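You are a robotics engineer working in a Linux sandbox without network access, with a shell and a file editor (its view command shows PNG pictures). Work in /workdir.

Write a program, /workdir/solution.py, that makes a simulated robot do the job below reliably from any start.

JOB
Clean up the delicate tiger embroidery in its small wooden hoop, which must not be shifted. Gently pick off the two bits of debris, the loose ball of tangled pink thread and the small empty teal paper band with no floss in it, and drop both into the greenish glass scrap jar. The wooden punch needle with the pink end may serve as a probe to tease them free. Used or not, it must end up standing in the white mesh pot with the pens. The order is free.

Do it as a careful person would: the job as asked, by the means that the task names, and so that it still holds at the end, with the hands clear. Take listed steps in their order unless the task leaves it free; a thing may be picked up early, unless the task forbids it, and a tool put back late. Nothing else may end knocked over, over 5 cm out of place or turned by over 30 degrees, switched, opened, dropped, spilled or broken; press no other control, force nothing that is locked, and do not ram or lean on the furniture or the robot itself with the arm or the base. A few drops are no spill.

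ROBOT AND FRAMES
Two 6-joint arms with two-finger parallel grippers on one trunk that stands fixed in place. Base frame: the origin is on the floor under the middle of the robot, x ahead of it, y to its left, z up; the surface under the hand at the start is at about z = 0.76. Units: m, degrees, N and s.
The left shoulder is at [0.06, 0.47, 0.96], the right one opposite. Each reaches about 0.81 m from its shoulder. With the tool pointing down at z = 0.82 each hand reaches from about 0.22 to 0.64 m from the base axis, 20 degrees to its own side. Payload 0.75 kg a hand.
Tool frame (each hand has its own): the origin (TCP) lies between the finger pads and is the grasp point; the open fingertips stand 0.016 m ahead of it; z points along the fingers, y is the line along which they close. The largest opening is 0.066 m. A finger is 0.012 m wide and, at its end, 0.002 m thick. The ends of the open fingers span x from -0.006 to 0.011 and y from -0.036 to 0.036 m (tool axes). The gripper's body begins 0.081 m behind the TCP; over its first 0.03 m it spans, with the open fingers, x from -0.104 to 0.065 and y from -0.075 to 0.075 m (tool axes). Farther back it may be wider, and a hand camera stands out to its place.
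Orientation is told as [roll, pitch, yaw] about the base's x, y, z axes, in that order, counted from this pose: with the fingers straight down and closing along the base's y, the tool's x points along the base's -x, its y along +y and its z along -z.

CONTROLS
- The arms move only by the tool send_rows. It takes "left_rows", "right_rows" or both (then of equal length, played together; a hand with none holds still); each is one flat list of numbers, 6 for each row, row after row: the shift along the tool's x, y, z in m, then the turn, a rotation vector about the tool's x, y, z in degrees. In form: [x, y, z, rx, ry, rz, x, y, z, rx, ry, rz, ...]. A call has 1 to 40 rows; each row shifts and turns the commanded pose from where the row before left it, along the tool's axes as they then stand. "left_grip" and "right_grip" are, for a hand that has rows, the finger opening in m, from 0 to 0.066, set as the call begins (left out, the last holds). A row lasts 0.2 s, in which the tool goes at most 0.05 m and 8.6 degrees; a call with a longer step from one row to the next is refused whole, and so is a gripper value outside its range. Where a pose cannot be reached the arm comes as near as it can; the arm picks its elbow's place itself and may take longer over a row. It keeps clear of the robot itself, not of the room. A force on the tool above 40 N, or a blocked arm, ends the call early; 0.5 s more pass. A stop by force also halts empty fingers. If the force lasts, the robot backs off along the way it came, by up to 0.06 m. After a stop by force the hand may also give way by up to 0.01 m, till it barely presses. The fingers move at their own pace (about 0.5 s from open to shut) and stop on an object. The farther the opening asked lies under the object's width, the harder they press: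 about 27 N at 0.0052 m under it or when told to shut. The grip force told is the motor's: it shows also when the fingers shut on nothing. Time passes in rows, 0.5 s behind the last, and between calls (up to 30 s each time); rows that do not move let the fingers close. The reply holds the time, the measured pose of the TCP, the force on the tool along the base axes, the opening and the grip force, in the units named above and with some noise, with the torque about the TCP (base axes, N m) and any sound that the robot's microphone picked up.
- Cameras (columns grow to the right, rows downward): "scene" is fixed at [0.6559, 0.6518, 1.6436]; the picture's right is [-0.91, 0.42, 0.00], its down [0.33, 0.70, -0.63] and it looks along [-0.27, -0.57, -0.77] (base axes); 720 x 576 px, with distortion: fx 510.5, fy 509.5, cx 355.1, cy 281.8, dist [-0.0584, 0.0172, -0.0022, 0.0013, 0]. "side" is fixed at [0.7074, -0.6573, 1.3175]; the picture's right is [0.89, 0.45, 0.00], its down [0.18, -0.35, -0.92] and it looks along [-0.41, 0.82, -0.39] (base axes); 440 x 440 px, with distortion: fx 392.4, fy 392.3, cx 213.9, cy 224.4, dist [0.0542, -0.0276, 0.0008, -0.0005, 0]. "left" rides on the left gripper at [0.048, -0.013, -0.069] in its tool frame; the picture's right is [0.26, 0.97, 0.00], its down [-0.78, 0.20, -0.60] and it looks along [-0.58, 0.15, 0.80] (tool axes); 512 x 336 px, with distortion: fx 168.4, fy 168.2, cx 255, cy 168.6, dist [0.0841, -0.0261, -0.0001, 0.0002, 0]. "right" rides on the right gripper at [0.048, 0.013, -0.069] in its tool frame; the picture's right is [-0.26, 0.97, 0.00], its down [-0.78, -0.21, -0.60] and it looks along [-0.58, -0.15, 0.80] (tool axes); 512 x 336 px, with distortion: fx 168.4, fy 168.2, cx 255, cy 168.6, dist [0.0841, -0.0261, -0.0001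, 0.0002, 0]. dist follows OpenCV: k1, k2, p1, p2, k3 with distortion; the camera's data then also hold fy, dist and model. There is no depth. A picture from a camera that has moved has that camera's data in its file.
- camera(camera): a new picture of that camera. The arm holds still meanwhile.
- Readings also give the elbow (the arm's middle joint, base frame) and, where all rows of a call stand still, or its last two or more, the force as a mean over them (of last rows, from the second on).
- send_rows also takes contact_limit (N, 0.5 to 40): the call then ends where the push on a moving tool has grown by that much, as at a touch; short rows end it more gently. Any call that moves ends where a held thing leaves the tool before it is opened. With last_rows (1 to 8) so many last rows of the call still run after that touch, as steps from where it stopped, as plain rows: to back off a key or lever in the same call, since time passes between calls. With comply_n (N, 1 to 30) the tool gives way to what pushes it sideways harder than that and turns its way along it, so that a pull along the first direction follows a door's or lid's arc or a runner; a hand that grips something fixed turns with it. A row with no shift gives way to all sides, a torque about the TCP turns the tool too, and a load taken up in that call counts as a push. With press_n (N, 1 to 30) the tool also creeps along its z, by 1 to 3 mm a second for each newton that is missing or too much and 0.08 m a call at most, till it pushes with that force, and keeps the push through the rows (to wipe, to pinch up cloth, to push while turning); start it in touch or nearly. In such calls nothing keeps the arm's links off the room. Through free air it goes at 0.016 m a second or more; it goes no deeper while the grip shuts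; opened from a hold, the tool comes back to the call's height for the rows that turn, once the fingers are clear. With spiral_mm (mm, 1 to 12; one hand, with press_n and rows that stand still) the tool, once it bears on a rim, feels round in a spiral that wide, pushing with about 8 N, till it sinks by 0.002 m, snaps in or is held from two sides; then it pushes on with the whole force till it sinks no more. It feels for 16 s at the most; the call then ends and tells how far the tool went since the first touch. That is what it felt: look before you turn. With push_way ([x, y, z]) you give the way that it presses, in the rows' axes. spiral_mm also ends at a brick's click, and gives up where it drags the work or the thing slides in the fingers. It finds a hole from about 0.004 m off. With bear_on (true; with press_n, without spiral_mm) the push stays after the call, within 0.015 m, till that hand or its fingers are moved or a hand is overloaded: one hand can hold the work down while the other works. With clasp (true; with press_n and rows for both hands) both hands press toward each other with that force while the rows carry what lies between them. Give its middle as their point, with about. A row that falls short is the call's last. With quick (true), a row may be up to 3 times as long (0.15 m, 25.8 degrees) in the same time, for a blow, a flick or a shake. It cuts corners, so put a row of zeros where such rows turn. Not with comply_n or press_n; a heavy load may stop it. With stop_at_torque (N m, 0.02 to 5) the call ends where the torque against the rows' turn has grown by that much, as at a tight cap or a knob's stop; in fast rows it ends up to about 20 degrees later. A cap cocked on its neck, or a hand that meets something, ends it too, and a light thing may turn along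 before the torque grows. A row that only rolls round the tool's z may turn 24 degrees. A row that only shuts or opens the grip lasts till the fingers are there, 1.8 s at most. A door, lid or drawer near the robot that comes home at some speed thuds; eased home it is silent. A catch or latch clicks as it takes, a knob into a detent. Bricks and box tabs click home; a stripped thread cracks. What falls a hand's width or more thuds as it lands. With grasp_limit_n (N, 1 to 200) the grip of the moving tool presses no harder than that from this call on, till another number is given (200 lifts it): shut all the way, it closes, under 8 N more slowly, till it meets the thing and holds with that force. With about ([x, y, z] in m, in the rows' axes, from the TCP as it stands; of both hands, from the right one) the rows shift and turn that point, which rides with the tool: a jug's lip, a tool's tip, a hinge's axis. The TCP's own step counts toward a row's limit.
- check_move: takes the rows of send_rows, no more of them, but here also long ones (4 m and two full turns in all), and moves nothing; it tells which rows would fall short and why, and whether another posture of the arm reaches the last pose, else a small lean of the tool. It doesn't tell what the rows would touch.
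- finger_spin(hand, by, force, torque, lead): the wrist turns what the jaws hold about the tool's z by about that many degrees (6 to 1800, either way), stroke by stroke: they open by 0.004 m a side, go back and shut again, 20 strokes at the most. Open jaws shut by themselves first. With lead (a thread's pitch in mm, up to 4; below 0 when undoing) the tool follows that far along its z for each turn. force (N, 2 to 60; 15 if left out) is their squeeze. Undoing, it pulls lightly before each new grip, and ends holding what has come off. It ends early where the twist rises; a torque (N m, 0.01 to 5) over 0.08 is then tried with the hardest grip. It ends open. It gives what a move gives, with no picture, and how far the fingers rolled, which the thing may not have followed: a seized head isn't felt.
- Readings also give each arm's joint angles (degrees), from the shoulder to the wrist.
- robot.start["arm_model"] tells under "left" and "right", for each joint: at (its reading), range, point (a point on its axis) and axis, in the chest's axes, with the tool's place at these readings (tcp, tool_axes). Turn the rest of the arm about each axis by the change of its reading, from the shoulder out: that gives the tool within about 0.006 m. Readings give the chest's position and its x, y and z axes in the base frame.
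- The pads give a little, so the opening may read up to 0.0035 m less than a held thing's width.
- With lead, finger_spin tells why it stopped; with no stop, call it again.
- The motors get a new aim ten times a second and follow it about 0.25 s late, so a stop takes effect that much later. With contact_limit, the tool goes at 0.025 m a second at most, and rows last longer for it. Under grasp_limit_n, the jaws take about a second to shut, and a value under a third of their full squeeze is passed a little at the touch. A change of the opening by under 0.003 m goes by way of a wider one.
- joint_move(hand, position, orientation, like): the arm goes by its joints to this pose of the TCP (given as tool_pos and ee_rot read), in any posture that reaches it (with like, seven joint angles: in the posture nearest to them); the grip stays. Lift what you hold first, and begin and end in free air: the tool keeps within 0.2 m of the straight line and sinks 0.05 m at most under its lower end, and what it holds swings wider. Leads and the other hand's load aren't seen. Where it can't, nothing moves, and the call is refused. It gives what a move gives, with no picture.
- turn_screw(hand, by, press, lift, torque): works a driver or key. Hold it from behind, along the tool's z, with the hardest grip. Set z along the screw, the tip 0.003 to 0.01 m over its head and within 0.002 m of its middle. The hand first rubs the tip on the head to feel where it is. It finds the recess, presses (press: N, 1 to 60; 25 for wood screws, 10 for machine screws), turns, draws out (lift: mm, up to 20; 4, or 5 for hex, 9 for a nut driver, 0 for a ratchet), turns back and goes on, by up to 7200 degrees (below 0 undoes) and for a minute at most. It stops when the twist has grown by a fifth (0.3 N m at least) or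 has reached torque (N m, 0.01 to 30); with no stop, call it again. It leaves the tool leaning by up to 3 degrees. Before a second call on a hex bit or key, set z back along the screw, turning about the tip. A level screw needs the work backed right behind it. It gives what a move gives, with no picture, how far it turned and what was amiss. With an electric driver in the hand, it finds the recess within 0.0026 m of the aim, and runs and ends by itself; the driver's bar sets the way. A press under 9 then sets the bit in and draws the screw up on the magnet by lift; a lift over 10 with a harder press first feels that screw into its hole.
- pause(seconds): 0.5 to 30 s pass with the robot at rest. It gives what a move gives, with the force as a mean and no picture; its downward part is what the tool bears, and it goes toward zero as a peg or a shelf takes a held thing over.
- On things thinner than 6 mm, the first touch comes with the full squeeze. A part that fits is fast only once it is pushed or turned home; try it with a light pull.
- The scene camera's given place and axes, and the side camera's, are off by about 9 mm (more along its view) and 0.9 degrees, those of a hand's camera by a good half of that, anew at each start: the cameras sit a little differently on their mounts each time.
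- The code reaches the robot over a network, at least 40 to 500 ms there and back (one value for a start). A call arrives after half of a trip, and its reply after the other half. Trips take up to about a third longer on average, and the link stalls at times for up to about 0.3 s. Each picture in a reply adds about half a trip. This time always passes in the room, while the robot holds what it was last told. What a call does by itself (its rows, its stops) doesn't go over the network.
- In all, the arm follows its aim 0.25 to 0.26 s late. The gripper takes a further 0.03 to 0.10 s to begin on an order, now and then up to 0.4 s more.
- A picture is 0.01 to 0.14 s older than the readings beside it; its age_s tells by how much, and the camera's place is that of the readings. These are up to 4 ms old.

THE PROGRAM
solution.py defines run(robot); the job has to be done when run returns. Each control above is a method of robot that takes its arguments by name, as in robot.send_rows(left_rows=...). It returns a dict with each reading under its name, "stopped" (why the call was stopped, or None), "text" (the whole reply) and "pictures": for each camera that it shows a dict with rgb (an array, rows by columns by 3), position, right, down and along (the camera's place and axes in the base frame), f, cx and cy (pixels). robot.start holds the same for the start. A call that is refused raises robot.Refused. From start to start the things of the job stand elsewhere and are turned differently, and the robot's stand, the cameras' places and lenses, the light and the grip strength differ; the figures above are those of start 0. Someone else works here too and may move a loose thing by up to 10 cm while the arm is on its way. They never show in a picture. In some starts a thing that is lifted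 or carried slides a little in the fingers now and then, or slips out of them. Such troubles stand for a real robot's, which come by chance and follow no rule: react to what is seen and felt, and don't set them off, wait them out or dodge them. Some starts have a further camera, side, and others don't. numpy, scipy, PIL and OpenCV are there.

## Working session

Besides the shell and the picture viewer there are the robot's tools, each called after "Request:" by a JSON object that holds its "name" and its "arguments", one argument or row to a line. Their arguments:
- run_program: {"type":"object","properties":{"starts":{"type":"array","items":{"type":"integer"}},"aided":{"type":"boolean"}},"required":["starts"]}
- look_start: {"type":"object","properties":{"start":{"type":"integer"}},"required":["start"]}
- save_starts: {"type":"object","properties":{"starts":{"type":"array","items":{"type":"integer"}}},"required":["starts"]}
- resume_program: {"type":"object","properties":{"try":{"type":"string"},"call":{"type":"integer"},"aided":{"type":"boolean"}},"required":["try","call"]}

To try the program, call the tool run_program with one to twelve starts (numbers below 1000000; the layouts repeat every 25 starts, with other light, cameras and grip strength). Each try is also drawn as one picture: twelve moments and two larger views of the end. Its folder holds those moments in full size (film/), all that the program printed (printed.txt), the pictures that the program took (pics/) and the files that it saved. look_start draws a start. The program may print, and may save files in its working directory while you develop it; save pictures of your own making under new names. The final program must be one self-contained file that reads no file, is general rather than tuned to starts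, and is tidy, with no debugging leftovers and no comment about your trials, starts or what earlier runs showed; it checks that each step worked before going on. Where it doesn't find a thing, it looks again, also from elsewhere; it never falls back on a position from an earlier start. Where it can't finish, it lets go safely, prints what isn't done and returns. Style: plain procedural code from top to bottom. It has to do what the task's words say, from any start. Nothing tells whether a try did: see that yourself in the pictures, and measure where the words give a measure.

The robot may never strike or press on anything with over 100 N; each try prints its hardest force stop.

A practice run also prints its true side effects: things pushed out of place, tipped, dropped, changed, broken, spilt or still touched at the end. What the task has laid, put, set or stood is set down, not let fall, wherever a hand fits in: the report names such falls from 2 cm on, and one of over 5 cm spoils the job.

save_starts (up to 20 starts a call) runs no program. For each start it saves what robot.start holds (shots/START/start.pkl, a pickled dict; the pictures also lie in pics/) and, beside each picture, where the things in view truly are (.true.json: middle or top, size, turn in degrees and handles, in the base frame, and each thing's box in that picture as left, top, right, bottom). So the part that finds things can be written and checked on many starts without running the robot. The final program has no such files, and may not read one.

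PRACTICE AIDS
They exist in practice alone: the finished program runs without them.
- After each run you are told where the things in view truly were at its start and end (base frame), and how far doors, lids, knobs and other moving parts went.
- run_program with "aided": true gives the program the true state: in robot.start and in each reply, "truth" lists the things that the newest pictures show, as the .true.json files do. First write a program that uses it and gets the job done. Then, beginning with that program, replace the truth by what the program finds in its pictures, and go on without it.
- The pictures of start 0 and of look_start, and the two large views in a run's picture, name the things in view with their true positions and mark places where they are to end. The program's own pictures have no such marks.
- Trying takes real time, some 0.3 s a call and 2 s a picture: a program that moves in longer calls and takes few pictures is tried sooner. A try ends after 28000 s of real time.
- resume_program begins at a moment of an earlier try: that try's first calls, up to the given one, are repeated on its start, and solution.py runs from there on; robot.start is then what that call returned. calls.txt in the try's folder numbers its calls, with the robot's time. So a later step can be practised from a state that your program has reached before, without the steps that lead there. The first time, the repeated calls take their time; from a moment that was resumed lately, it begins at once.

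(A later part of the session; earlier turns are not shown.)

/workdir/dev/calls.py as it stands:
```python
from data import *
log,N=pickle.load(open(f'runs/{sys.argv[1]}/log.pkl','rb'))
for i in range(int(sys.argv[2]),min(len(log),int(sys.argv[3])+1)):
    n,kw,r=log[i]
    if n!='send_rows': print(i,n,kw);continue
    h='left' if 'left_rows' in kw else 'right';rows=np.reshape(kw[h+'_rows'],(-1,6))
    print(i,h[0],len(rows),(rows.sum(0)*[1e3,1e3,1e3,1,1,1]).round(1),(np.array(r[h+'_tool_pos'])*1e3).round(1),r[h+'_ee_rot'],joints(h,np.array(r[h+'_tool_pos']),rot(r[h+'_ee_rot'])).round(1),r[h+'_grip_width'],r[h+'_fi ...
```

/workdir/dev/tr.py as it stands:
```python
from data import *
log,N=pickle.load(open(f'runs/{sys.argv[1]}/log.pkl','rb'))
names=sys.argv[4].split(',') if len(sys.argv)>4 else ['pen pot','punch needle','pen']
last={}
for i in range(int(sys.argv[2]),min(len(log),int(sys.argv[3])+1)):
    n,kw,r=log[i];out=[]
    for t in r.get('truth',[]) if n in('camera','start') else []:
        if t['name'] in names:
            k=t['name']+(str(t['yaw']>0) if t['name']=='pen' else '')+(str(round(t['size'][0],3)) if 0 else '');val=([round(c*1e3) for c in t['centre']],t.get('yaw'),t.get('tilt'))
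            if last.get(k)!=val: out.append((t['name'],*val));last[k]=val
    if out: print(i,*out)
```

Request:
{"name": "run_program", "arguments": {
  "starts": [51,53,55,92],
  "aided": true
}}

```text
start 51: the program ran to its end; ended at 638 s after 390 calls; force stops 0; side effects: none; picture: runs/045_start51/film.png
truly, at the start (base frame, m): thread tangle middle [0.654, 0.37, 0.781], turned 67.0 degrees; scrap jar middle [0.275, 0.168, 0.803], turned 87.0 degrees; empty skein band middle [0.646, 0.33, 0.775], turned -90.0 degrees; punch needle middle [0.414, 0.02, 0.769], turned -90.0 degrees; pen pot middle [0.35, -0.1, 0.809], turned -90.0 degrees; tiger embroidery hoop middle [0.664, 0.352, 0.767], turned -90.0 degrees; pen middle [0.343, -0.09, 0.823], turned 71.0 degrees; pen middle [0.35, -0.107, 0.823], turned -109.0 degrees; thread tangle middle [0.26, 0.16, 0.772], turned 87.0 degrees; thread tangle middle [0.276, 0.185, 0.772], turned 87.0 degrees; parked thread middle [0.642, 0.396, 0.773]; parked thread middle [0.645, 0.399, 0.773]; linen cloth middle [0.636, 0.384, 0.764]; practice hoop middle [0.59, -0.048, 0.765], turned -70.0 degrees; floss cone middle [0.565, -0.22, 0.824], turned -90.0 degrees; parked thread middle [0.695, 0.331, 0.772]
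truly, at the end (base frame, m): thread tangle middle [0.286, 0.151, 0.775], turned -128.0 degrees; scrap jar middle [0.275, 0.168, 0.803], turned 87.0 degrees; empty skein band middle [0.288, 0.17, 0.768], turned -143.0 degrees; punch needle middle [0.371, -0.109, 0.827], turned -108.0 degrees; pen pot middle [0.35, -0.1, 0.809], turned -90.0 degrees; tiger embroidery hoop middle [0.664, 0.352, 0.767], turned -90.0 degrees; winder crank middle [0.534, -0.43, 0.823], turned to 0.0 degrees (shut 0.0, open 360.0); winder chuck middle [0.565, -0.33, 0.806], turned to 0.0 degrees (shut 0.0, open 360.0); thread tangle middle [0.276, 0.186, 0.772], turned 86.0 degrees; floss cone middle [0.565, -0.22, 0.824], turned -90.0 degrees; thread tangle middle [0.259, 0.16, 0.772], turned 91.0 degrees; pen middle [0.35, -0.107, 0.823], turned -109.0 degrees; parked thread middle [0.647, 0.399, 0.773]; linen cloth middle [0.636, 0.384, 0.764]; pen middle [0.343, -0.09, 0.823], turned 71.0 degrees
truly, parts that move: winder crank turns from 0 (shut) to 360 (open) degrees: 0 at the start, 0 to 0 on the way, 0 at the end; hoop thumb screw turns from -360 (shut) to 360 (open) degrees: -0 at the start, -0 to -0 on the way, -0 at the end; winder chuck turns from 0 (shut) to 360 (open) degrees: 0 at the start, 0 to 0 on the way, 0 at the end; practice hoop screw turns from -360 (shut) to 0 (open) degrees: 0 at the start, 0 to 0 on the way, 0 at the end
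Done.

start 53: the program ran to its end; ended at 619 s after 394 calls; force stops 0; side effects: none; picture: runs/045_start53/film.png
truly, at the start (base frame, m): thread tangle middle [0.654, 0.37, 0.781], turned 67.0 degrees; scrap jar middle [0.367, 0.117, 0.803], turned -32.0 degrees; empty skein band middle [0.646, 0.33, 0.775], turned -90.0 degrees; punch needle middle [0.414, 0.02, 0.769], turned -90.0 degrees; pen pot middle [0.35, -0.1, 0.809], turned -90.0 degrees; tiger embroidery hoop middle [0.664, 0.352, 0.767], turned -90.0 degrees; pen middle [0.343, -0.09, 0.823], turned 71.0 degrees; pen middle [0.35, -0.107, 0.823], turned -109.0 degrees; thread tangle middle [0.381, 0.108, 0.772], turned -32.0 degrees; thread tangle middle [0.367, 0.134, 0.772], turned -32.0 degrees; floss cone middle [0.565, -0.22, 0.824], turned -90.0 degrees; practice hoop middle [0.59, -0.048, 0.765], turned -70.0 degrees; linen cloth middle [0.636, 0.384, 0.764]
truly, at the end (base frame, m): thread tangle middle [0.348, 0.107, 0.775], turned 73.0 degrees; scrap jar middle [0.367, 0.117, 0.803], turned -32.0 degrees; empty skein band middle [0.372, 0.117, 0.784], turned -66.0 degrees; punch needle middle [0.372, -0.111, 0.828], turned -91.0 degrees; pen pot middle [0.35, -0.1, 0.809], turned -90.0 degrees; tiger embroidery hoop middle [0.662, 0.35, 0.767], turned -89.0 degrees; winder crank middle [0.534, -0.43, 0.823], turned to 0.0 degrees (shut 0.0, open 360.0); winder chuck middle [0.565, -0.33, 0.806], turned to 0.0 degrees (shut 0.0, open 360.0); floss cone middle [0.565, -0.22, 0.824], turned -90.0 degrees; pen middle [0.35, -0.107, 0.823], turned -109.0 degrees; linen cloth middle [0.634, 0.381, 0.764]; thread tangle middle [0.367, 0.135, 0.772], turned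 -31.0 degrees; pen middle [0.343, -0.09, 0.823], turned 71.0 degrees
truly, parts that move: winder crank turns from 0 (shut) to 360 (open) degrees: 0 at the start, 0 to 0 on the way, 0 at the end; winder chuck turns from 0 (shut) to 360 (open) degrees: 0 at the start, 0 to 0 on the way, 0 at the end; hoop thumb screw turns from -360 (shut) to 360 (open) degrees: -0 at the start, -0 to -0 on the way, 0 at the end; practice hoop screw turns from -360 (shut) to 0 (open) degrees: 0 at the start, 0 to 0 on the way, 0 at the end
Done.

start 55: the program ran to its end; ended at 591 s after 364 calls; force stops 0; side effects: none; picture: runs/045_start55/film.png
truly, at the start (base frame, m): thread tangle middle [0.654, 0.37, 0.781], turned 67.0 degrees; scrap jar middle [0.376, 0.181, 0.803], turned -179.0 degrees; empty skein band middle [0.646, 0.329, 0.775], turned -90.0 degrees; punch needle middle [0.414, 0.02, 0.769], turned -90.0 degrees; pen pot middle [0.35, -0.1, 0.809], turned -90.0 degrees; tiger embroidery hoop middle [0.664, 0.351, 0.767], turned -90.0 degrees; pen middle [0.343, -0.09, 0.823], turned 71.0 degrees; pen middle [0.35, -0.107, 0.823], turned -109.0 degrees; thread tangle middle [0.359, 0.181, 0.772], turned -179.0 degrees; thread tangle middle [0.385, 0.166, 0.772], turned -179.0 degrees; linen cloth middle [0.636, 0.384, 0.764]; floss cone middle [0.565, -0.22, 0.824], turned -90.0 degrees; practice hoop middle [0.59, -0.048, 0.765], turned -70.0 degrees
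truly, at the end (base frame, m): thread tangle middle [0.39, 0.198, 0.776], turned 126.0 degrees; scrap jar middle [0.376, 0.181, 0.803], turned -179.0 degrees; empty skein band middle [0.389, 0.182, 0.769], turned -26.0 degrees; punch needle middle [0.37, -0.112, 0.827], turned -100.0 degrees; pen pot middle [0.35, -0.1, 0.809], turned -90.0 degrees; tiger embroidery hoop middle [0.663, 0.352, 0.767], turned -90.0 degrees; winder crank middle [0.534, -0.43, 0.823], turned to 0.0 degrees (shut 0.0, open 360.0); winder chuck middle [0.565, -0.33, 0.806], turned to 0.0 degrees (shut 0.0, open 360.0); thread tangle middle [0.359, 0.181, 0.772], turned -179.0 degrees; thread tangle middle [0.385, 0.166, 0.772], turned -179.0 degrees; floss cone middle [0.565, -0.22, 0.824], turned -90.0 degrees; pen middle [0.35, -0.107, 0.823], turned -109.0 degrees; linen cloth middle [0.636, 0.384, 0.764]; pen middle [0.343, -0.09, 0.823], turned 71.0 degrees
truly, parts that move: winder crank turns from 0 (shut) to 360 (open) degrees: 0 at the start, 0 to 0 on the way, 0 at the end; winder chuck turns from 0 (shut) to 360 (open) degrees: 0 at the start, 0 to 0 on the way, 0 at the end; hoop thumb screw turns from -360 (shut) to 360 (open) degrees: -0 at the start, -0 to -0 on the way, -0 at the end; practice hoop screw turns from -360 (shut) to 0 (open) degrees: 0 at the start, 0 to 0 on the way, 0 at the end
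Done.

start 92: the program did not end by itself; ended at 180 s after 109 calls; force stops 0; side effects: the physics blew up; hoop linen is still touched; picture: runs/045_start92/film.png
truly, at the start (base frame, m): thread tangle middle [0.654, 0.32, 0.781], turned 67.0 degrees; scrap jar middle [0.381, 0.154, 0.803], turned -118.0 degrees; empty skein band middle [0.646, 0.279, 0.775], turned -90.0 degrees; punch needle middle [0.414, -0.03, 0.769], turned -90.0 degrees; pen pot middle [0.35, -0.15, 0.809], turned -90.0 degrees; tiger embroidery hoop middle [0.664, 0.301, 0.767], turned -90.0 degrees; pen middle [0.343, -0.14, 0.823], turned 71.0 degrees; pen middle [0.35, -0.157, 0.823], turned -109.0 degrees; thread tangle middle [0.373, 0.139, 0.772], turned -118.0 degrees; thread tangle middle [0.398, 0.155, 0.772], turned -118.0 degrees; practice hoop middle [0.59, -0.098, 0.765], turned -70.0 degrees; floss cone middle [0.565, -0.27, 0.824], turned -90.0 degrees
truly, parts that move: winder crank turns from 0 (shut) to 360 (open) degrees: 0 at the start, 0 to 0 on the way, 0 at the end; winder chuck turns from 0 (shut) to 360 (open) degrees: 0 at the start, 0 to 0 on the way, 0 at the end; hoop thumb screw turns from -360 (shut) to 360 (open) degrees: -0 at the start, -0 to -0 on the way, -0 at the end
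  STOP 107 stopped in row 7 (left hand): the held thing left the tool; the commanded pose is now the measured one
  STOP 109 stopped in row 1: the simulation cannot go on; the commanded pose is now the measured one
```

```bash
cd /workdir && python3 dev/rep.py 045; grep -E "SLIP|cand|shut|touch" runs/045_start92/notes.txt | cut -c1-200;  python3 dev/calls.py 045_start92 88 109 | cut -c1-200; python3 dev/tr.py 045_start92 0 109 "thread tangle,tiger embroidery hoop" | tail -12 | cut -c1-250
```

```text
start51 thread top 10 | e1.1 tangle[3] gap 6.4 w 20.1 lift(tilt 0.5 miss 0) jar:0 jar:0 cand [445.5 264.5] True TOUCH(-2.8 8.7N 27.0) e27.1 jar:202 e-1.9 e0.1 band[8] gap 2.3 w 25.5 lift(tilt 0.5 miss 0) jar:0 jar:0 cand [477.1 248.7] True TOUCH(-8.0 13.6N 26.6) e26.9 jar:300 plan [12. -6.] gap 5.9 free 6.7 [-20.   6.] 
     left e1.1 needle[8] w 17.5 held [-7.3  9.7] slope -1 plan [12. -6.] gap 5.9 free 7.6 [-20.   6.] r0.19 plan [12. -6.] gap 5.9 free 7.5 [-20.   6.] 
     left e3.7 e0.6 needle[4] w 17.5 held [-9.   9.3] slope -1 plan [12. -6.] gap 5.9 free 6.7 [-20.   6.] r0.61 st135/17.9 r0.77 st106/1.5 r0.71 st51/2.6 in [ 0.2 -0.5  0.2] stand 0.58
start53 thread top 10 | e-1.5 e-1.7 e1.7 e0.5 tangle[4] gap 3.2 w 22.1 lift(tilt 0.3 miss 0) jar:0 jar:0 cand [611. 322.] True TOUCH(-7.8 11.4N 28.6) e29.0 jar:223 e0.7 band[6] gap 3.5 w 25.5 lift(tilt 0.4 miss 0) jar:0 jar:0 cand [539.5 234.5] True TOUCH(-4.9 10.0N 27.7) e27.9 jar:361 plan [12. -6.] gap 5.9 free 5.0 [-20.   6.] 
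     left e2.0 e1.2 e0.8 needle[7] w 17.7 held [-6.8 10.2] slope -5 plan [12. -6.] gap 5.9 free 5.9 [-20.   6.] r0.07 plan [12. -9.] gap 5.1 free 12.5 [-25.   6.] 
     left e2.3 e0.1 needle[4] w 17.4 held [-6.9  9. ] slope 14 plan [12. -9.] gap 5.1 free 13.7 [-25.   6.] r0.77 st140/7.9 r0.76 st112/4.4 r0.69 st48/1.6 in [ 0.8  0.3 -0.8] stand 0.62
start55 thread top 22 | e1.7 e1.0 tangle[3] gap 3.2 w 22.4 lift(tilt 0.9 miss 0) jar:0 jar:0 cand [587. 306.] True TOUCH(-8.7 10.9N 28.7) e29.3 jar:174 e1.3 e2.3 e0.4 band[6] gap 3.1 w 25.4 lift(tilt 0.8 miss 0) jar:0 jar:0 cand [591.8 282.9] True TOUCH(-2.8 9.8N 27.3) e27.4 jar:186 plan [12. -3.] gap 3.8 free 3.8 [-15.   6.] 
     left e1.5 e-0.2 needle[6] w 17.2 held [-5.9  8.9] slope -3 plan [12. -9.] gap 5.2 free 7.2 [-20.   6.] r0.14 plan [12. -9.] gap 5.2 free 8.4 [-20.   6.] 
     left e0.5 needle[3] w 17.7 held [-5.   7.8] slope 6 plan [12. -9.] gap 5.2 free 10.7 [-20.   6.] r0.59 st134/11.0 r0.79 st108/2.3 r0.73 st51/1.3 in [-0.4  0.3  0.7] stand 0.60
start92 thread top 10 | e0.8 tangle[3] gap 3.6 w 20.8 lift(tilt 0.5 miss 0) jar:0 jar:0 cand [592. 295.] True TOUCH(-7.5 9.4N 27.5) e27.6
34 shut thread tangle 0.003582 0.0208 1.5
52 SLIP 0.3316 [0.5773 0.2619 0.9135]
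69 candidate {name:thread tangle foot:[0.758 -0.089 0.76] way:[-0.4472 0.8944 0] up:[0 0 1] area:0.000544} False
69 candidate {name:thread tangle foot:[0.472 -0.014 0.76] way:[0 1 0] up:[0 0 1] area:0.000418} False
69 candidate {name:thread tangle foot:[0.7618 -0.1456 0.76] way:[0.3162 0.9487 0] up:[0 0 1] area:0.000348} False
69 candidate {name:thread tangle foot:[0.592 0.295 0.76] way:[0 1 0] up:[0 0 1] area:0.000206} True
103 touch -0.007535 9.4 0.02753
88 l 2 [-2.1 -1.5  6.8  0.5 -0.5  0. ] [580.1 270.3 797.5] [1.1, 4.5, -158.9] [-21.8  29.7  52.2   2.5  63.5 136.1] 0.0377 0.0 [-3.8, 2.7, -1.7] 
89 l 2 [-1.2 -0.9  4.   0.3 -0.3  0. ] [580.6 270.1 797.6] [1.2, 4.6, -158.9] [-21.8  29.7  52.1   2.5  63.4 136.1] 0.0377 0.1 [-5.3, 1.7, 0.0] 
90 l 2 [-0.9 -0.7  2.9  0.2 -0.2  0. ] [580.3 270.1 797.6] [1.2, 4.5, -158.9] [-21.8  29.7  52.1   2.4  63.4 136.1] 0.0377 0.1 [-2.3, 0.3, 3.4] 
91 l 2 [-0.9 -0.7  2.9  0.2 -0.2  0. ] [579.8 270.3 797.8] [0.9, 4.4, -158.9] [-21.9  29.6  52.    2.6  63.9 136. ] 0.0377 0.0 [-10.3, 3.9, 3.5] 
92 l 2 [-0.9 -0.6  2.9  0.2 -0.2  0. ] [579.8 269.7 795.7] [1.1, 4.3, -158.8] [-21.8  29.4  52.    2.4  63.5 136. ] 0.0377 0.0 [-16.8, 7.2, 2.4] 
93 l 2 [-0.9 -0.7  2.9  0.2 -0.2  0. ] [579.8 270.2 794.8] [1.0, 4.3, -158.9] [-21.8  29.3  52.    2.5  63.5 136.1] 0.0377 0.1 [-6.7, 2.6, 3.2] 
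94 l 2 [-0.9 -0.7  2.9  0.2 -0.2  0. ] [578.2 270.8 790. ] [0.5, 3.8, -158.9] [-21.8  28.7  51.8   2.5  63.8 136.1] 0.0377 0.1 [-13.8, 5.7, 2.3] 
95 l 2 [-0.3 -0.2  1.   0.1 -0.1  0. ] [577.8 271.  788.8] [0.4, 3.7, -158.9] [-21.8  28.6  51.8   2.5  63.8 136.1] 0.0377 0.0 [-13.8, 5.8, 3.5] 
96 camera {'camera': 'left'}
97 l 2 [-0.9 -0.7  3.   0.2 -0.2  0. ] [578.3 270.6 788.5] [0.6, 3.8, -158.9] [-21.8  28.6  51.9   2.4  63.6 136.1] 0.0377 0.0 [3.8, -0.6, 5.8] 
98 l 2 [-0.9 -0.7  2.9  0.2 -0.2  0. ] [576.7 271.3 783.4] [0.1, 3.4, -159.0] [-21.8  28.   51.8   2.5  63.7 136.1] 0.0377 0.2 [-12.2, 6.3, 2.6] 
99 l 2 [-0.9 -0.7  2.9  0.2 -0.2  0. ] [576.3 271.5 781.8] [0.1, 3.4, -158.9] [-21.8  28.   52.    2.5  63.4 136. ] 0.0377 0.1 [3.9, -1.2, 5.2] 
100 l 2 [-0.9 -0.7  2.9  0.2 -0.2  0. ] [574.3 272.3 776.8] [-0.3, 2.9, -159.0] [-21.8  27.5  52.    2.4  63.5 136.1] 0.0377 0.0 [-6.7, 4.1, 3.1] 
101 l 2 [-0.9 -0.7  2.9  0.2 -0.2  0. ] [574.3 272.3 776.7] [-0.3, 2.9, -159.0] [-21.8  27.5  52.    2.4  63.5 136.1] 0.0377 0.1 [-2.7, 2.1, 5.2] 
102 l 2 [-0.9 -0.7  2.9  0.2 -0.2  0. ] [574.6 272.2 776.5] [-0.4, 2.9, -159.0] [-21.8  27.3  51.8   2.5  63.7 136.1] 0.0377 0.1 [-13.1, 6.5, 7.3] 
103 l 2 [-0.9 -0.7  2.9  0.2 -0.2  0. ] [574.6 272.3 776.4] [-0.4, 2.9, -159.0] [-21.8  27.3  51.8   2.5  63.7 136.1] 0.0377 0.1 [-16.7, 6.9, 9.4] 
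104 l 2 [  4.6   3.4 -16.   -1.1   1.2  -0.1] [574.7 272.1 776.4] [-0.4, 2.9, -159.0] [-21.9  27.3  51.8   2.5  63.7 136.1] 0.0377 0.1 [18.5, -6.8, 2.5] 
105 pause {'seconds': 0.8}
106 l 2 [0. 0. 0. 0. 0. 0.] [574.6 272.5 776.3] [-0.5, 3.0, -159.0] [-21.9  27.3  51.9   2.7  63.6 136. ] 0.0227 2.0 [5.0, -1.6, 2.0] 
107 l 9 [  8.4   6.2 -28.4  -2.    2.2  -0.1] [575.5 271.3 781.9] [0.0, 3.2, -158.9] [-21.9  28.   52.    2.4  63.7 136. ] 0.0013 17.3 [7.8, -3.1, 1.2] stopped in row 7 (left hand): the held thing lef
108 pause {'seconds': 1.0}
109 l 10 [  13.4    3.1 -176.     0.1   -0.1    0.1] [573.3 272.2 798.8] [-0.4, 2.8, -158.9] [-21.9  29.7  51.7   2.4  66.2 136.1] 0.0012 17.0 [-6.5, 4.2, -11.1] stopped in row 1: the simulation canno
38 ('thread tangle', [659, 321, 798], 67.0, 168)
40 ('thread tangle', [661, 320, 809], 67.0, 167)
42 ('thread tangle', [664, 320, 822], 67.0, 166)
44 ('thread tangle', [666, 320, 834], 67.0, 165)
46 ('thread tangle', [669, 320, 848], 67.0, 164)
48 ('thread tangle', [670, 320, 861], 68.0, 162)
55 ('thread tangle', [585, 270, 770], 45.0, 176) ('thread tangle', [398, 155, 772], -118.0, 0) ('thread tangle', [373, 139, 772], -118.0, 0)
58 ('thread tangle', [585, 270, 770], 45.0, 176)
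64 ('thread tangle', [398, 155, 772], -118.0, 0) ('thread tangle', [373, 139, 772], -118.0, 0)
66 ('thread tangle', [585, 270, 770], 45.0, 176) ('thread tangle', [398, 155, 772], -118.0, 0) ('thread tangle', [373, 139, 772], -118.0, 0)
69 ('thread tangle', [585, 270, 770], 45.0, 176) ('thread tangle', [398, 155, 772], -118.0, 0) ('thread tangle', [373, 139, 772], -118.0, 0)
72 ('thread tangle', [585, 270, 770], 45.0, 176)
```

```bash
cd /workdir; wc -l parts/*.py; cat parts/a_head.py parts/b_pic.py
```

```text
  103 parts/a_head.py
  179 parts/b_pic.py
  130 parts/c_find.py
  333 parts/d_arm.py
  172 parts/e_debris.py
  228 parts/f_needle.py
   21 parts/g_run.py
 1166 total
"""Pick two bits of debris off an embroidery into the scrap jar; stand the punch needle in the pen pot.

The arms' readings are some degrees and millimetres off, so every fine step is guided by pictures:
each hand camera is calibrated on its own fingertips, and the things are measured by their outlines.
Lengths are in metres and joint angles in degrees.
"""
from itertools import combinations

import cv2
import numpy as np
from scipy.ndimage import gaussian_filter1d, map_coordinates
from scipy.optimize import least_squares
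from scipy.spatial.distance import cdist
from scipy.spatial.transform import Rotation

HANDS = ("left", "right")
UP = np.array([0.0, 0.0, 1.0])
TABLE_Z = 0.76
WORK_MIDDLE, WORK_SPAN = np.array([0.5, 0.1, TABLE_Z]), 0.5

# Round things: image to search in, image to measure in, least contrast, least rating, and rings as
# (radius, height, is a line). A ring that is no line is an edge at which the image falls outward.
ROUND = {
    "hoop": ("linen", "white", 0.05, 0.45, [(0.0500, 0.013, False)]),
    "jar": ("glass", "green", 0.008, 0.42, [(0.0317, 0.0845, True), (0.0353, 0.006, False)]),
    "pot": ("mesh", "cool", 0.008, 0.45, [(0.0390, 0.0960, True), (0.0417, 0.008, False)]),
}
HOOP_INNER, HOOP_CLOTH = 0.050, 0.0133
JAR_RADIUS, JAR_TOP = 0.037, 0.086
POT_RADIUS, POT_INNER, POT_FLOOR, POT_TOP = 0.040, 0.037, 0.002, 0.098
PEN_LENGTH, PEN_RADIUS = 0.142, 0.0055
BULK = {"hoop": (0.054, 0.013), "jar": (JAR_RADIUS, JAR_TOP), "pot": (0.052, 0.128)}  # radius and height to keep out of

# The punch needle: radius by distance from its pink end.
NEEDLE_LENGTH = 0.128
NEEDLE_AT = np.array([0.0, 0.003, 0.023, 0.024, 0.050, 0.073, 0.088, 0.104, 0.105, 0.128])
NEEDLE_RADIUS = np.array([0.0065, 0.0089, 0.0089, 0.0078, 0.0073, 0.0065, 0.0078, 0.003, 0.0015, 0.001])
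NEEDLE_HELD_AT, NEEDLE_OPENING, NEEDLE_RELEASE, NEEDLE_GAP = 0.011, 0.032, 0.026, 0.010

# Debris: colour, height of its middle, least and most area from above, and the force of the pinch.
DEBRIS = {
    "thread tangle": ("pink", 0.008, (1.8e-4, 9e-4), 3),
    "paper band": ("teal", 0.003, (1.2e-4, 9e-4), 6),
}
PINCH_OPENING, PINCH_GAP, FULL_FORCE = 0.038, 0.0028, 200
IN_JAR, SNAG_TILT = 25, 0.06

# The gripper in tool axes: the fingertips' edge, and the slopes of a finger's two visible edges.
TIP_Z, TIP_FRONT, TIP_BACK, PAD_X = 0.016, 0.0086, -0.0017, 0.004
FRONT_EDGE, BACK_EDGE = np.array([0.195, 0.446, -1.0]), np.array([-0.328, 0.080, -1.0])
OPEN = 0.066

# The arms: links, usable joint ranges, and how far a joint's command runs ahead of it, falling and rising.
SHOULDER = {"left": np.array([0.06, 0.47, 0.96]), "right": np.array([0.06, -0.47, 0.96])}
UPPER_ARM, FOREARM, HAND_LENGTH, WRIST_REACH = 0.3059, 0.3, 0.2, 0.583
WRIST_AXES = np.array([[0.0, 0.0, -1.0], [0.0, 1.0, 0.0], [1.0, 0.0, 0.0]])
JOINT_LOW, JOINT_HIGH = np.array([-110, 10, 32, -165, 20, -165]), np.array([110, 130, 145, 165, 122, 165])
LEAD_FALLING, LEAD_RISING = np.array([-0.1, -0.5, -0.55, -0.15, -0.25, -0.15]), np.array([0.1, 1.3, 0.2, 0.15, 0.25, 0.15])
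JOINT_SLACK, SHOULDER_JOINT = np.array([0.12, 0.5, 0.4, 0.35, 0.35, 0.6]), np.array([0, 1, 0, 0, 0, 0])
LEAD_RESTING = (LEAD_FALLING + LEAD_RISING) / 2
TOUCH_FORCE, STALL = 8.5, 0.02
DOWN = np.diag([-1.0, 1.0, -1.0])
TRAVEL_Z, FAR_OFF, STAND_OFF = 0.96, 0.065, 0.024
ATTEMPTS = 10


# ---------------------------------------------------------------- geometry

def unit(v):
    return v / np.maximum(np.linalg.norm(v, axis=-1, keepdims=True), 1e-12)


def turn(vector):
    return Rotation.from_rotvec(vector).as_matrix()


def swing(a, b):
    """The shortest rotation that takes direction a to direction b."""
    axis = np.cross(a, b)
    return turn(unit(axis) * np.arctan2(np.linalg.norm(axis), a @ b))


def heading(angle):
    return np.stack([np.cos(angle), np.sin(angle), np.zeros_like(angle)], -1)


def grid(*ranges):
    return np.stack(np.meshgrid(*ranges, indexing="ij"), -1).reshape(-1, len(ranges))


def ramp(value, low, high):
    return np.clip((value - low) / (high - low), 0, 1)


def flat_distance(a, b):
    return np.linalg.norm((a - b)[..., :2], axis=-1)


def segment_distance(points, a, b):
    share = np.clip((points - a) @ (b - a) / ((b - a) @ (b - a)), 0, 1)
    return np.linalg.norm(points - a - share[..., None] * (b - a), axis=-1)


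# ---------------------------------------------------------------- pictures

def project(view, points):
    local = (points - view["place"]) @ view["axes"]
    depth = np.maximum(local[..., 2], 1e-3)
    x, y = local[..., 0] / depth, local[..., 1] / depth
    k1, k2, p1, p2, k3 = view["dist"]
    r2 = np.minimum(x * x + y * y, 3.2)
    gain = 1 + r2 * (k1 + r2 * (k2 + r2 * k3))
    x, y = np.clip(x, -5, 5), np.clip(y, -5, 5)
    bent = np.stack([x * gain + 2 * p1 * x * y + p2 * (r2 + 2 * x * x),
                     y * gain + 2 * p2 * x * y + p1 * (r2 + 2 * y * y)], -1)
    return bent * view["focal"] + view["centre"]


def sample(image, pixels, outside=0.0):
    return map_coordinates(image, [pixels[..., 1], pixels[..., 0]], order=1, cval=outside)


def blur(image, sigma):
    return cv2.GaussianBlur(image, (0, 0), sigma)


def make_view(picture):
    """A camera's geometry, and its picture as feature images balanced on the table's colour."""
    axes = np.column_stack([picture["right"], picture["down"], picture["along"]])
    view = {"place": np.array(picture["position"], float), "axes": Rotation.from_matrix(axes).as_matrix(),
            "focal": np.array([picture["f"], picture.get("fy", picture["f"])]),
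            "centre": np.array([picture["cx"], picture["cy"]]), "dist": picture.get("dist", np.zeros(5)),
            "slack": 0.015}
    rgb = blur(picture["rgb"].astype(np.float32), 0.6) + 10
    table = project(view, grid(np.arange(0.26, 0.72, 0.01), np.arange(-0.25, 0.7, 0.01), [TABLE_Z]))
    colours = np.stack([sample(rgb[..., c], table) for c in range(3)], -1)
    colours = colours[colours[:, 1] > 0]
    if len(colours) < 100:
        colours = rgb[::4, ::4].reshape(-1, 3)
    plain = np.median(colours[colours[:, 1] >= 0.7 * np.percentile(colours[:, 1], 90)], axis=0)
    r, g, b = np.log(rgb / plain).transpose(2, 0, 1)
    view.update(
        light=np.exp(g), white=np.exp(b), green=g - r, cool=b - r, unlike_wood=np.exp(g) - np.exp(r),
        linen=ramp(b, -1.0, 0.0),
        glass=ramp(g - r, 0.02, 0.12) * ramp(g - r, 0.5, 0.35) * ramp(g - b, -0.04, 0.0) * ramp(g, -1.6, -1.2),
        mesh=ramp(b - r, -0.02, 0.12) * ramp(g, -1.4, -0.8),
        teal=ramp(g - r, 0.2, 0.4) * ramp(b - g, -0.15, -0.05) * ramp(b - g, 0.45, 0.3),
        pink=ramp(r - g, 0.12, 0.3) * ramp(b - g, 0.0, 0.12),
        brown=ramp(r - g, 0.08, 0.22) * ramp(b - g, -0.02, -0.12))
    return view


def top_view(view, image, middle, span, step, normal=UP):
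    """An image redrawn on a plane, and the place of each of its cells."""
    side = np.arange(-span, span + step / 2, step)
    cells = grid(side, side, [0.0]) @ swing(UP, normal).T + middle
    cells = cells.reshape(len(side), len(side), 3)
    return sample(image, project(view, cells)).astype(np.float32), cells


def peaks(heat, count, apart):
    """The cells of the highest local maxima, best first."""
    tops = np.argwhere((heat >= cv2.dilate(heat, np.ones((apart, apart)))) & (heat > 0))
    return [tuple(cell) for cell in tops[np.argsort(-heat[tuple(tops.T)])[:count]]]


def trace(image, pixels, normals, reach, ridge):
    """Shift along each normal to the strongest rising edge (or ridge that wide), and its strength."""
    steps = np.arange(-reach - 6, reach + 6.1, 0.25)
    lines = pixels[:, None] + steps[None, :, None] * normals[:, None]
    profile = sample(image, lines, np.nan)
    if ridge:
        response = 2 * (gaussian_filter1d(profile, 2 * ridge, truncate=3) - gaussian_filter1d(profile, 4 * ridge, truncate=3))
    else:
        response = 4 * gaussian_filter1d(profile, 2.0, order=1)
    response, steps = np.nan_to_num(response[:, 24:-24]), steps[24:-24]
    best, each = np.clip(response.argmax(1), 1, len(steps) - 2), np.arange(len(pixels))
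    before, top, after = (response[each, best + k] for k in (-1, 0, 1))
    shift = steps[best] + 0.25 * np.clip(0.5 * (before - after) / np.minimum(before - 2 * top + after, -1e-9), -1, 1)
    return shift, np.where((top >= before) & (top >= after), top, 0)


def fit_outline(shape, guess, spread, reaches, floor):
    """Fit a model's curves to the pictures. Returns its parameters and each curve's share that is seen.

    shape(parameters) lists the curves as (view, image, ridge width or 0, points, tangents).
    """
    found = guess
    for reach in reaches:
        marks = []
        for view, image, ridge, points, tangents in shape(found):
            pixels = project(view, points)
            normals = unit(project(view, points + 1e-4 * tangents) - pixels) @ np.array([[0, 1], [-1, 0]])
            shift, strength = trace(image, pixels, normals, reach, ridge)
            marks.append((pixels + shift[:, None] * normals, normals, strength > floor))

        def gaps(values):
            return [((project(curve[0], curve[3]) - mark) * normals).sum(1) * strong
                    for curve, (mark, normals, strong) in zip(shape(values), marks)]

        found = least_squares(lambda values: np.concatenate(gaps(values) + [0.5 * (values - guess) / spread]),
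                              found, loss="cauchy", f_scale=max(0.4, reach / 5), x_scale=spread, max_nfev=15).x
    return found, np.array([np.mean(mark[2] & (abs(gap) < 0.7)) for mark, gap in zip(marks, gaps(found))])


# ---------------------------------------------------------------- finding things

def finger_outline(opening):
    points, tangents = [], []
    for side in (-1, 1):
        mirror = np.array([1, side, 1])
        front, back = (np.array([x, opening / 2, TIP_Z]) * mirror for x in (TIP_FRONT, TIP_BACK))
        for start, way, low, high, sense in ((front, FRONT_EDGE * mirror, 0.003, 0.022, -side),
                                             (front, back - front, 0.2, 0.8, side),
                                             (back, BACK_EDGE * mirror, 0.004, 0.028, side)):
            points.append(start + np.linspace(low, high, 12)[:, None] * way)
            tangents.append(np.tile(unit(way) * sense, (12, 1)))
    return np.concatenate(points), np.concatenate(tangents)


def find_mount(view, opening):
    """A hand camera's true place and axes in the tool frame, from its picture of the fingers, or None."""
    points, tangents = finger_outline(opening)
    pixels = project(view, points)
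    normals = unit(project(view, points + 1e-4 * tangents) - pixels) @ np.array([[0, 1], [-1, 0]])
    shifts = grid(np.arange(-0.013, 0.0131, 0.001), np.arange(-0.012, 0.0121, 0.001), np.arange(-0.02, 0.0201, 0.002))
    tried, light = project(view, points[::2] - shifts[:, None]), blur(view["light"], 1.2)
    contrast = (sample(light, tried + 2 * normals[::2]) - sample(light, tried - 2 * normals[::2])).mean(1)

    def mounted(values):
        return dict(view, place=view["place"] + values[:3], axes=turn(values[3:]) @ view["axes"])

    values, seen = fit_outline(
        lambda values: [(mounted(values), view["light"], 0, points[part], tangents[part])
                        for part in np.arange(72).reshape(6, 12)],
        np.r_[shifts[contrast.argmax()], 0, 0, 0], np.full(6, 0.008), (4, 2, 2), 0.04)
    return (mounted(values)["place"], mounted(values)["axes"]) if seen.min() > 0.5 and seen.mean() > 0.8 else None


def ring(values, radius, height):
    """Points and tangents of a ring on a thing whose foot and tilt are given by five values."""
    outward = heading(np.linspace(0, 2 * np.pi, 90, endpoint=False))
    tilt = turn(np.r_[values[3:], 0])
    return values[:3] + (radius * outward + height * UP) @ tilt.T, np.cross(UP, outward) @ tilt.T


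def find_round(view, name, near=WORK_MIDDLE, span=WORK_SPAN):
    """The hoop, jar or pot in a view, as its foot's middle, its upward axis and a rating, or None."""
    search, feature, floor, least, rings = ROUND[name]
    image, slack, step, border = view[feature], view["slack"], 0.002, 32
    cell_radius = np.linalg.norm(grid(*[np.arange(-border, border + 1) * step] * 2), axis=1)

    def band(radius):
        weights = np.exp(-0.5 * ((cell_radius - radius) / 0.0013) ** 2).astype(np.float32)
        return weights.reshape(2 * border + 1, -1) / weights.sum()

    candidates = []
    for lift in np.arange(-2, 3) * 0.01 if slack > 0.03 else [0.0]:
        heat = 0
        for index, (radius, height, line) in enumerate(rings):
            middle = np.r_[near[:2], TABLE_Z + height + lift]
            redrawn, cells = top_view(view, view[search], middle, span + border * step, step)
            inner, on, outer = (cv2.filter2D(redrawn, -1, band(radius + shift))[border:-border, border:-border]
                                for shift in ((-0.005, 0, 0.005) if line else (-0.003, 0, 0.0025)))
            match = on - 0.3 * inner - 0.7 * outer if line else inner - outer
            heat = heat + (cv2.dilate(match, np.ones((1 + 2 * round(slack * 50),) * 2)) if index else match)
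        candidates += [(heat[cell], cells[border:, border:][cell] - height * UP) for cell in peaks(heat, 3, 9)]

    best, falling = None, -image
    for _, foot in sorted(candidates, key=lambda candidate: -candidate[0])[:4]:
        scale = view["focal"][0] / np.linalg.norm(foot + rings[0][1] * UP - view["place"])
        width, reaches = np.clip(0.003 * scale, 1.8, 3.5), (8, 5, 5, 3, 2) if scale > 1000 else (5, 3, 2)
        values, seen = fit_outline(
            lambda values: [(view, image if line else falling, width * line, *ring(values, radius, height))
                            for radius, height, line in rings],
            np.r_[foot, 0, 0], np.r_[0.02, 0.02, 0.3 * slack, slack, slack], reaches, floor)
        rating = seen.prod() ** (1 / len(rings))
        if rating > (best["rating"] if best else least):
            best = {"foot": values[:3], "up": turn(np.r_[values[3:], 0])[:, 2], "rating": rating}
    return best
```

```bash
cd /workdir; cat parts/c_find.py
```

```text
def find_debris(view, name, near, span, normal=UP):
    """Blobs of this debris's colour and size on the plane through near, largest first."""
    colour, height, (least, most) = DEBRIS[name][:3]
    step = max(0.0005, span / 250)
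    redrawn, cells = top_view(view, view[colour], near + height * normal, span, step, normal)
    mask = (blur(redrawn, 0.0015 / step) > 0.45).astype(np.uint8)
    blobs = []
    for contour in cv2.findContours(mask, cv2.RETR_EXTERNAL, cv2.CHAIN_APPROX_SIMPLE)[0]:
        area = cv2.contourArea(contour) * step ** 2
        corners = cv2.boxPoints(cv2.minAreaRect(contour))[:, ::-1] @ np.stack(
            [cells[1, 0] - cells[0, 0], cells[0, 1] - cells[0, 0]]) + cells[0, 0]
        short, long = sorted((corners[1] - corners[0], corners[2] - corners[1]), key=np.linalg.norm)
        if least < area < most and np.linalg.norm(long) < 0.042:
            blobs.append({"name": name, "foot": corners.mean(0) - height * normal, "way": unit(long), "up": normal, "area": area})
    return sorted(blobs, key=lambda blob: -blob["area"])


def needle_match(view, ends, ways):
    """How well each pose (pink end, direction to the tip) matches a wooden handle in the view."""
    def seen(colour, at, aside=0.0):
        points = ends[:, None] + np.asarray(at)[:, None] * ways[:, None] + aside * across[:, None]
        return sample(view[colour], project(view, points))

    across, at = unit(np.cross(ways, ends - view["place"])), np.linspace(0.03, 0.095, 7)
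    body = (seen("brown", at, 0.003) + seen("brown", at, -0.003)) / 2
    flanks = (seen("brown", at, 0.014) + seen("brown", at, -0.014)) / 2
    return (body - flanks).mean(1) - 0.2 * seen("brown", [0.112])[:, 0] + 0.2 * seen("pink", [0.008, 0.019]).mean(1)


def fit_needle(views, end, way, spread, reaches=(4, 3, 2)):
    """Refine the needle's pose on its outline. The rating is the share of the outline seen in each view."""
    first = unit(np.cross(way, UP if abs(way[2]) < 0.9 else [1.0, 0.0, 0.0]))
    at = np.r_[np.linspace(0.006, 0.020, 6), np.linspace(0.028, 0.085, 16), np.linspace(0.091, 0.101, 6)]
    radius = np.interp(at, NEEDLE_AT, NEEDLE_RADIUS)
    slope = (np.interp(at + 1e-4, NEEDLE_AT, NEEDLE_RADIUS) - radius) / 1e-4
    arc = np.linspace(-0.8, 0.8, 7)[:, None]

    def pose(values):
        return end + values[:3], unit(way + values[3] * first + values[4] * np.cross(way, first))

    def shape(values):
        start, along = pose(values)
        curves = []
        for view in views:
            across = unit(np.cross(along, start - view["place"]))
            facing = np.cross(along, across)
            points = [start + at[:, None] * along + side * radius[:, None] * across for side in (1, -1)]
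            tangents = [-side * along - slope[:, None] * across for side in (1, -1)]
            for place, size in ((0.0232, 0.009), (0.104, 0.002)):
                points.append(start + place * along + size * (np.cos(arc) * facing + np.sin(arc) * across))
                tangents.append(np.cos(arc) * across - np.sin(arc) * facing)
            curves.append((view, view["unlike_wood"], 0, np.concatenate(points), np.concatenate(tangents)))
        return curves

    values, seen = fit_outline(shape, np.zeros(5), spread, reaches, 0.008)
    start, along = pose(values)
    return {"end": start, "way": along, "rating": seen}


def find_lying_needle(view, near=WORK_MIDDLE, span=WORK_SPAN, least=0.6):
    """The needle lying on the table, or None. Its distance is told by its size in a close view only."""
    redrawn, cells = top_view(view, view["pink"], np.r_[near[:2], TABLE_Z + 0.009], span, 0.002)
    heat = blur(redrawn, 2.5)
    spots = [cells[cell] for cell in peaks(heat * (heat > 0.3), 30, 7)]
    if not spots:
        return None
    ways = np.tile(heading(np.radians(np.arange(0, 360, 3.0))), (len(spots), 1))
    ends = np.repeat(spots, 120, axis=0) - 0.013 * ways
    match = needle_match(view, ends, ways)
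    end, way = ends[match.argmax()], ways[match.argmax()]
    close = np.linalg.norm(end - view["place"]) < 0.18
    needle = fit_needle([view], end, way, np.array([0.02, 0.02, 0.01, 0.2, 0.07]), (10, 5, 3, 2) if close else (4, 3, 2))
    note("lying", match.max(), needle)
    if min(match.max(), needle["rating"][0]) < least:
        return None
    rays = needle["end"] + np.outer([0, 0.09], needle["way"]) - view["place"]
    end, neck = view["place"] + rays * (TABLE_Z + 0.009 - view["place"][2]) / rays[:, 2:]
    return needle if close else {"end": end, "way": unit(neck - end)}


def seen_from_pot(view, pot):
    """The same view in the pot's own frame: origin under its middle, z truly up."""
    level = swing(pot["up"], UP)
    return dict(view, place=level @ (view["place"] - pot["foot"]), axes=level @ view["axes"])


def find_pens(views):
    """The pens that lean in the pot, as their ends in the pot's frame: lines that are dark in all views."""
    angles = np.radians(grid(np.arange(0, 360, 4.0), np.arange(130, 231, 4.0)))
    feet = (POT_INNER - PEN_RADIUS) * heading(angles[:, 0]) + 0.006 * UP
    ways = unit((POT_INNER - PEN_RADIUS) * heading(angles.sum(1)) + POT_TOP * UP - feet)
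    points = feet[:, None] + np.linspace(0.01, 0.125, 16)[:, None] * ways[:, None]
    match = np.min([sample(ramp(blur(view["light"], 1.0), 0.75, 0.15), project(view, points))
                    for view in views], axis=0).mean(1)
    pens = []
    while len(pens) < 2 and match.max() > 0.2:
        best = match.argmax()
        pens.append((feet[best], feet[best] + PEN_LENGTH * ways[best]))
        match[(segment_distance(points, *pens[-1]) < 0.016).mean(1) > 0.5] = 0
    return pens


def find_held_needle(views, end, way, span):
    """The needle within a span of an expected pose, from views in the pot's frame, or None."""
    if len(views) < 2:
        return None
    shifts = grid(*[np.linspace(-span, span, 21)] * 3)
    for tilts in ([np.zeros(3)], grid(*[np.linspace(-6, 6, 7) * span] * 2, [0.0])):
        ways = np.repeat(turn(tilts) @ way, len(shifts), axis=0)
        ends = end + 0.06 * (way - ways) + np.tile(shifts, (len(tilts), 1))
        best = sum(needle_match(view, ends, ways) for view in views).argmax()
        end, way, shifts = ends[best], ways[best], grid(*[np.linspace(-0.15, 0.15, 7) * span] * 3)
    needle = fit_needle(views, end, way, np.array([0.01, 0.01, 0.01, 0.1, 0.1]))
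    note("held", needle)
    return needle if (needle["rating"] > 0.35).sum() >= 2 else None


def find_standing_needle(views):
    """Whether two of these views in the pot's frame show the needle standing on its tip in it."""
    if len(views) < 2:
        return False
    spots = grid(*[np.arange(-0.036, 0.037, 0.004)] * 2, [0.0])
    spots = spots[np.linalg.norm(spots, axis=1) < POT_INNER]
    tips, rims = np.repeat(spots[::3], len(spots), axis=0) + POT_FLOOR * UP, np.tile(spots, (len(spots[::3]), 1))
    ways = unit(tips - rims - POT_TOP * UP)
    match = np.sort([needle_match(view, tips - NEEDLE_LENGTH * ways, ways) for view in views], axis=0)[-2:].mean(0)
    note("standing", match.max(), tips[match.argmax()], ways[match.argmax()])
    return match.max() > 0.3
```

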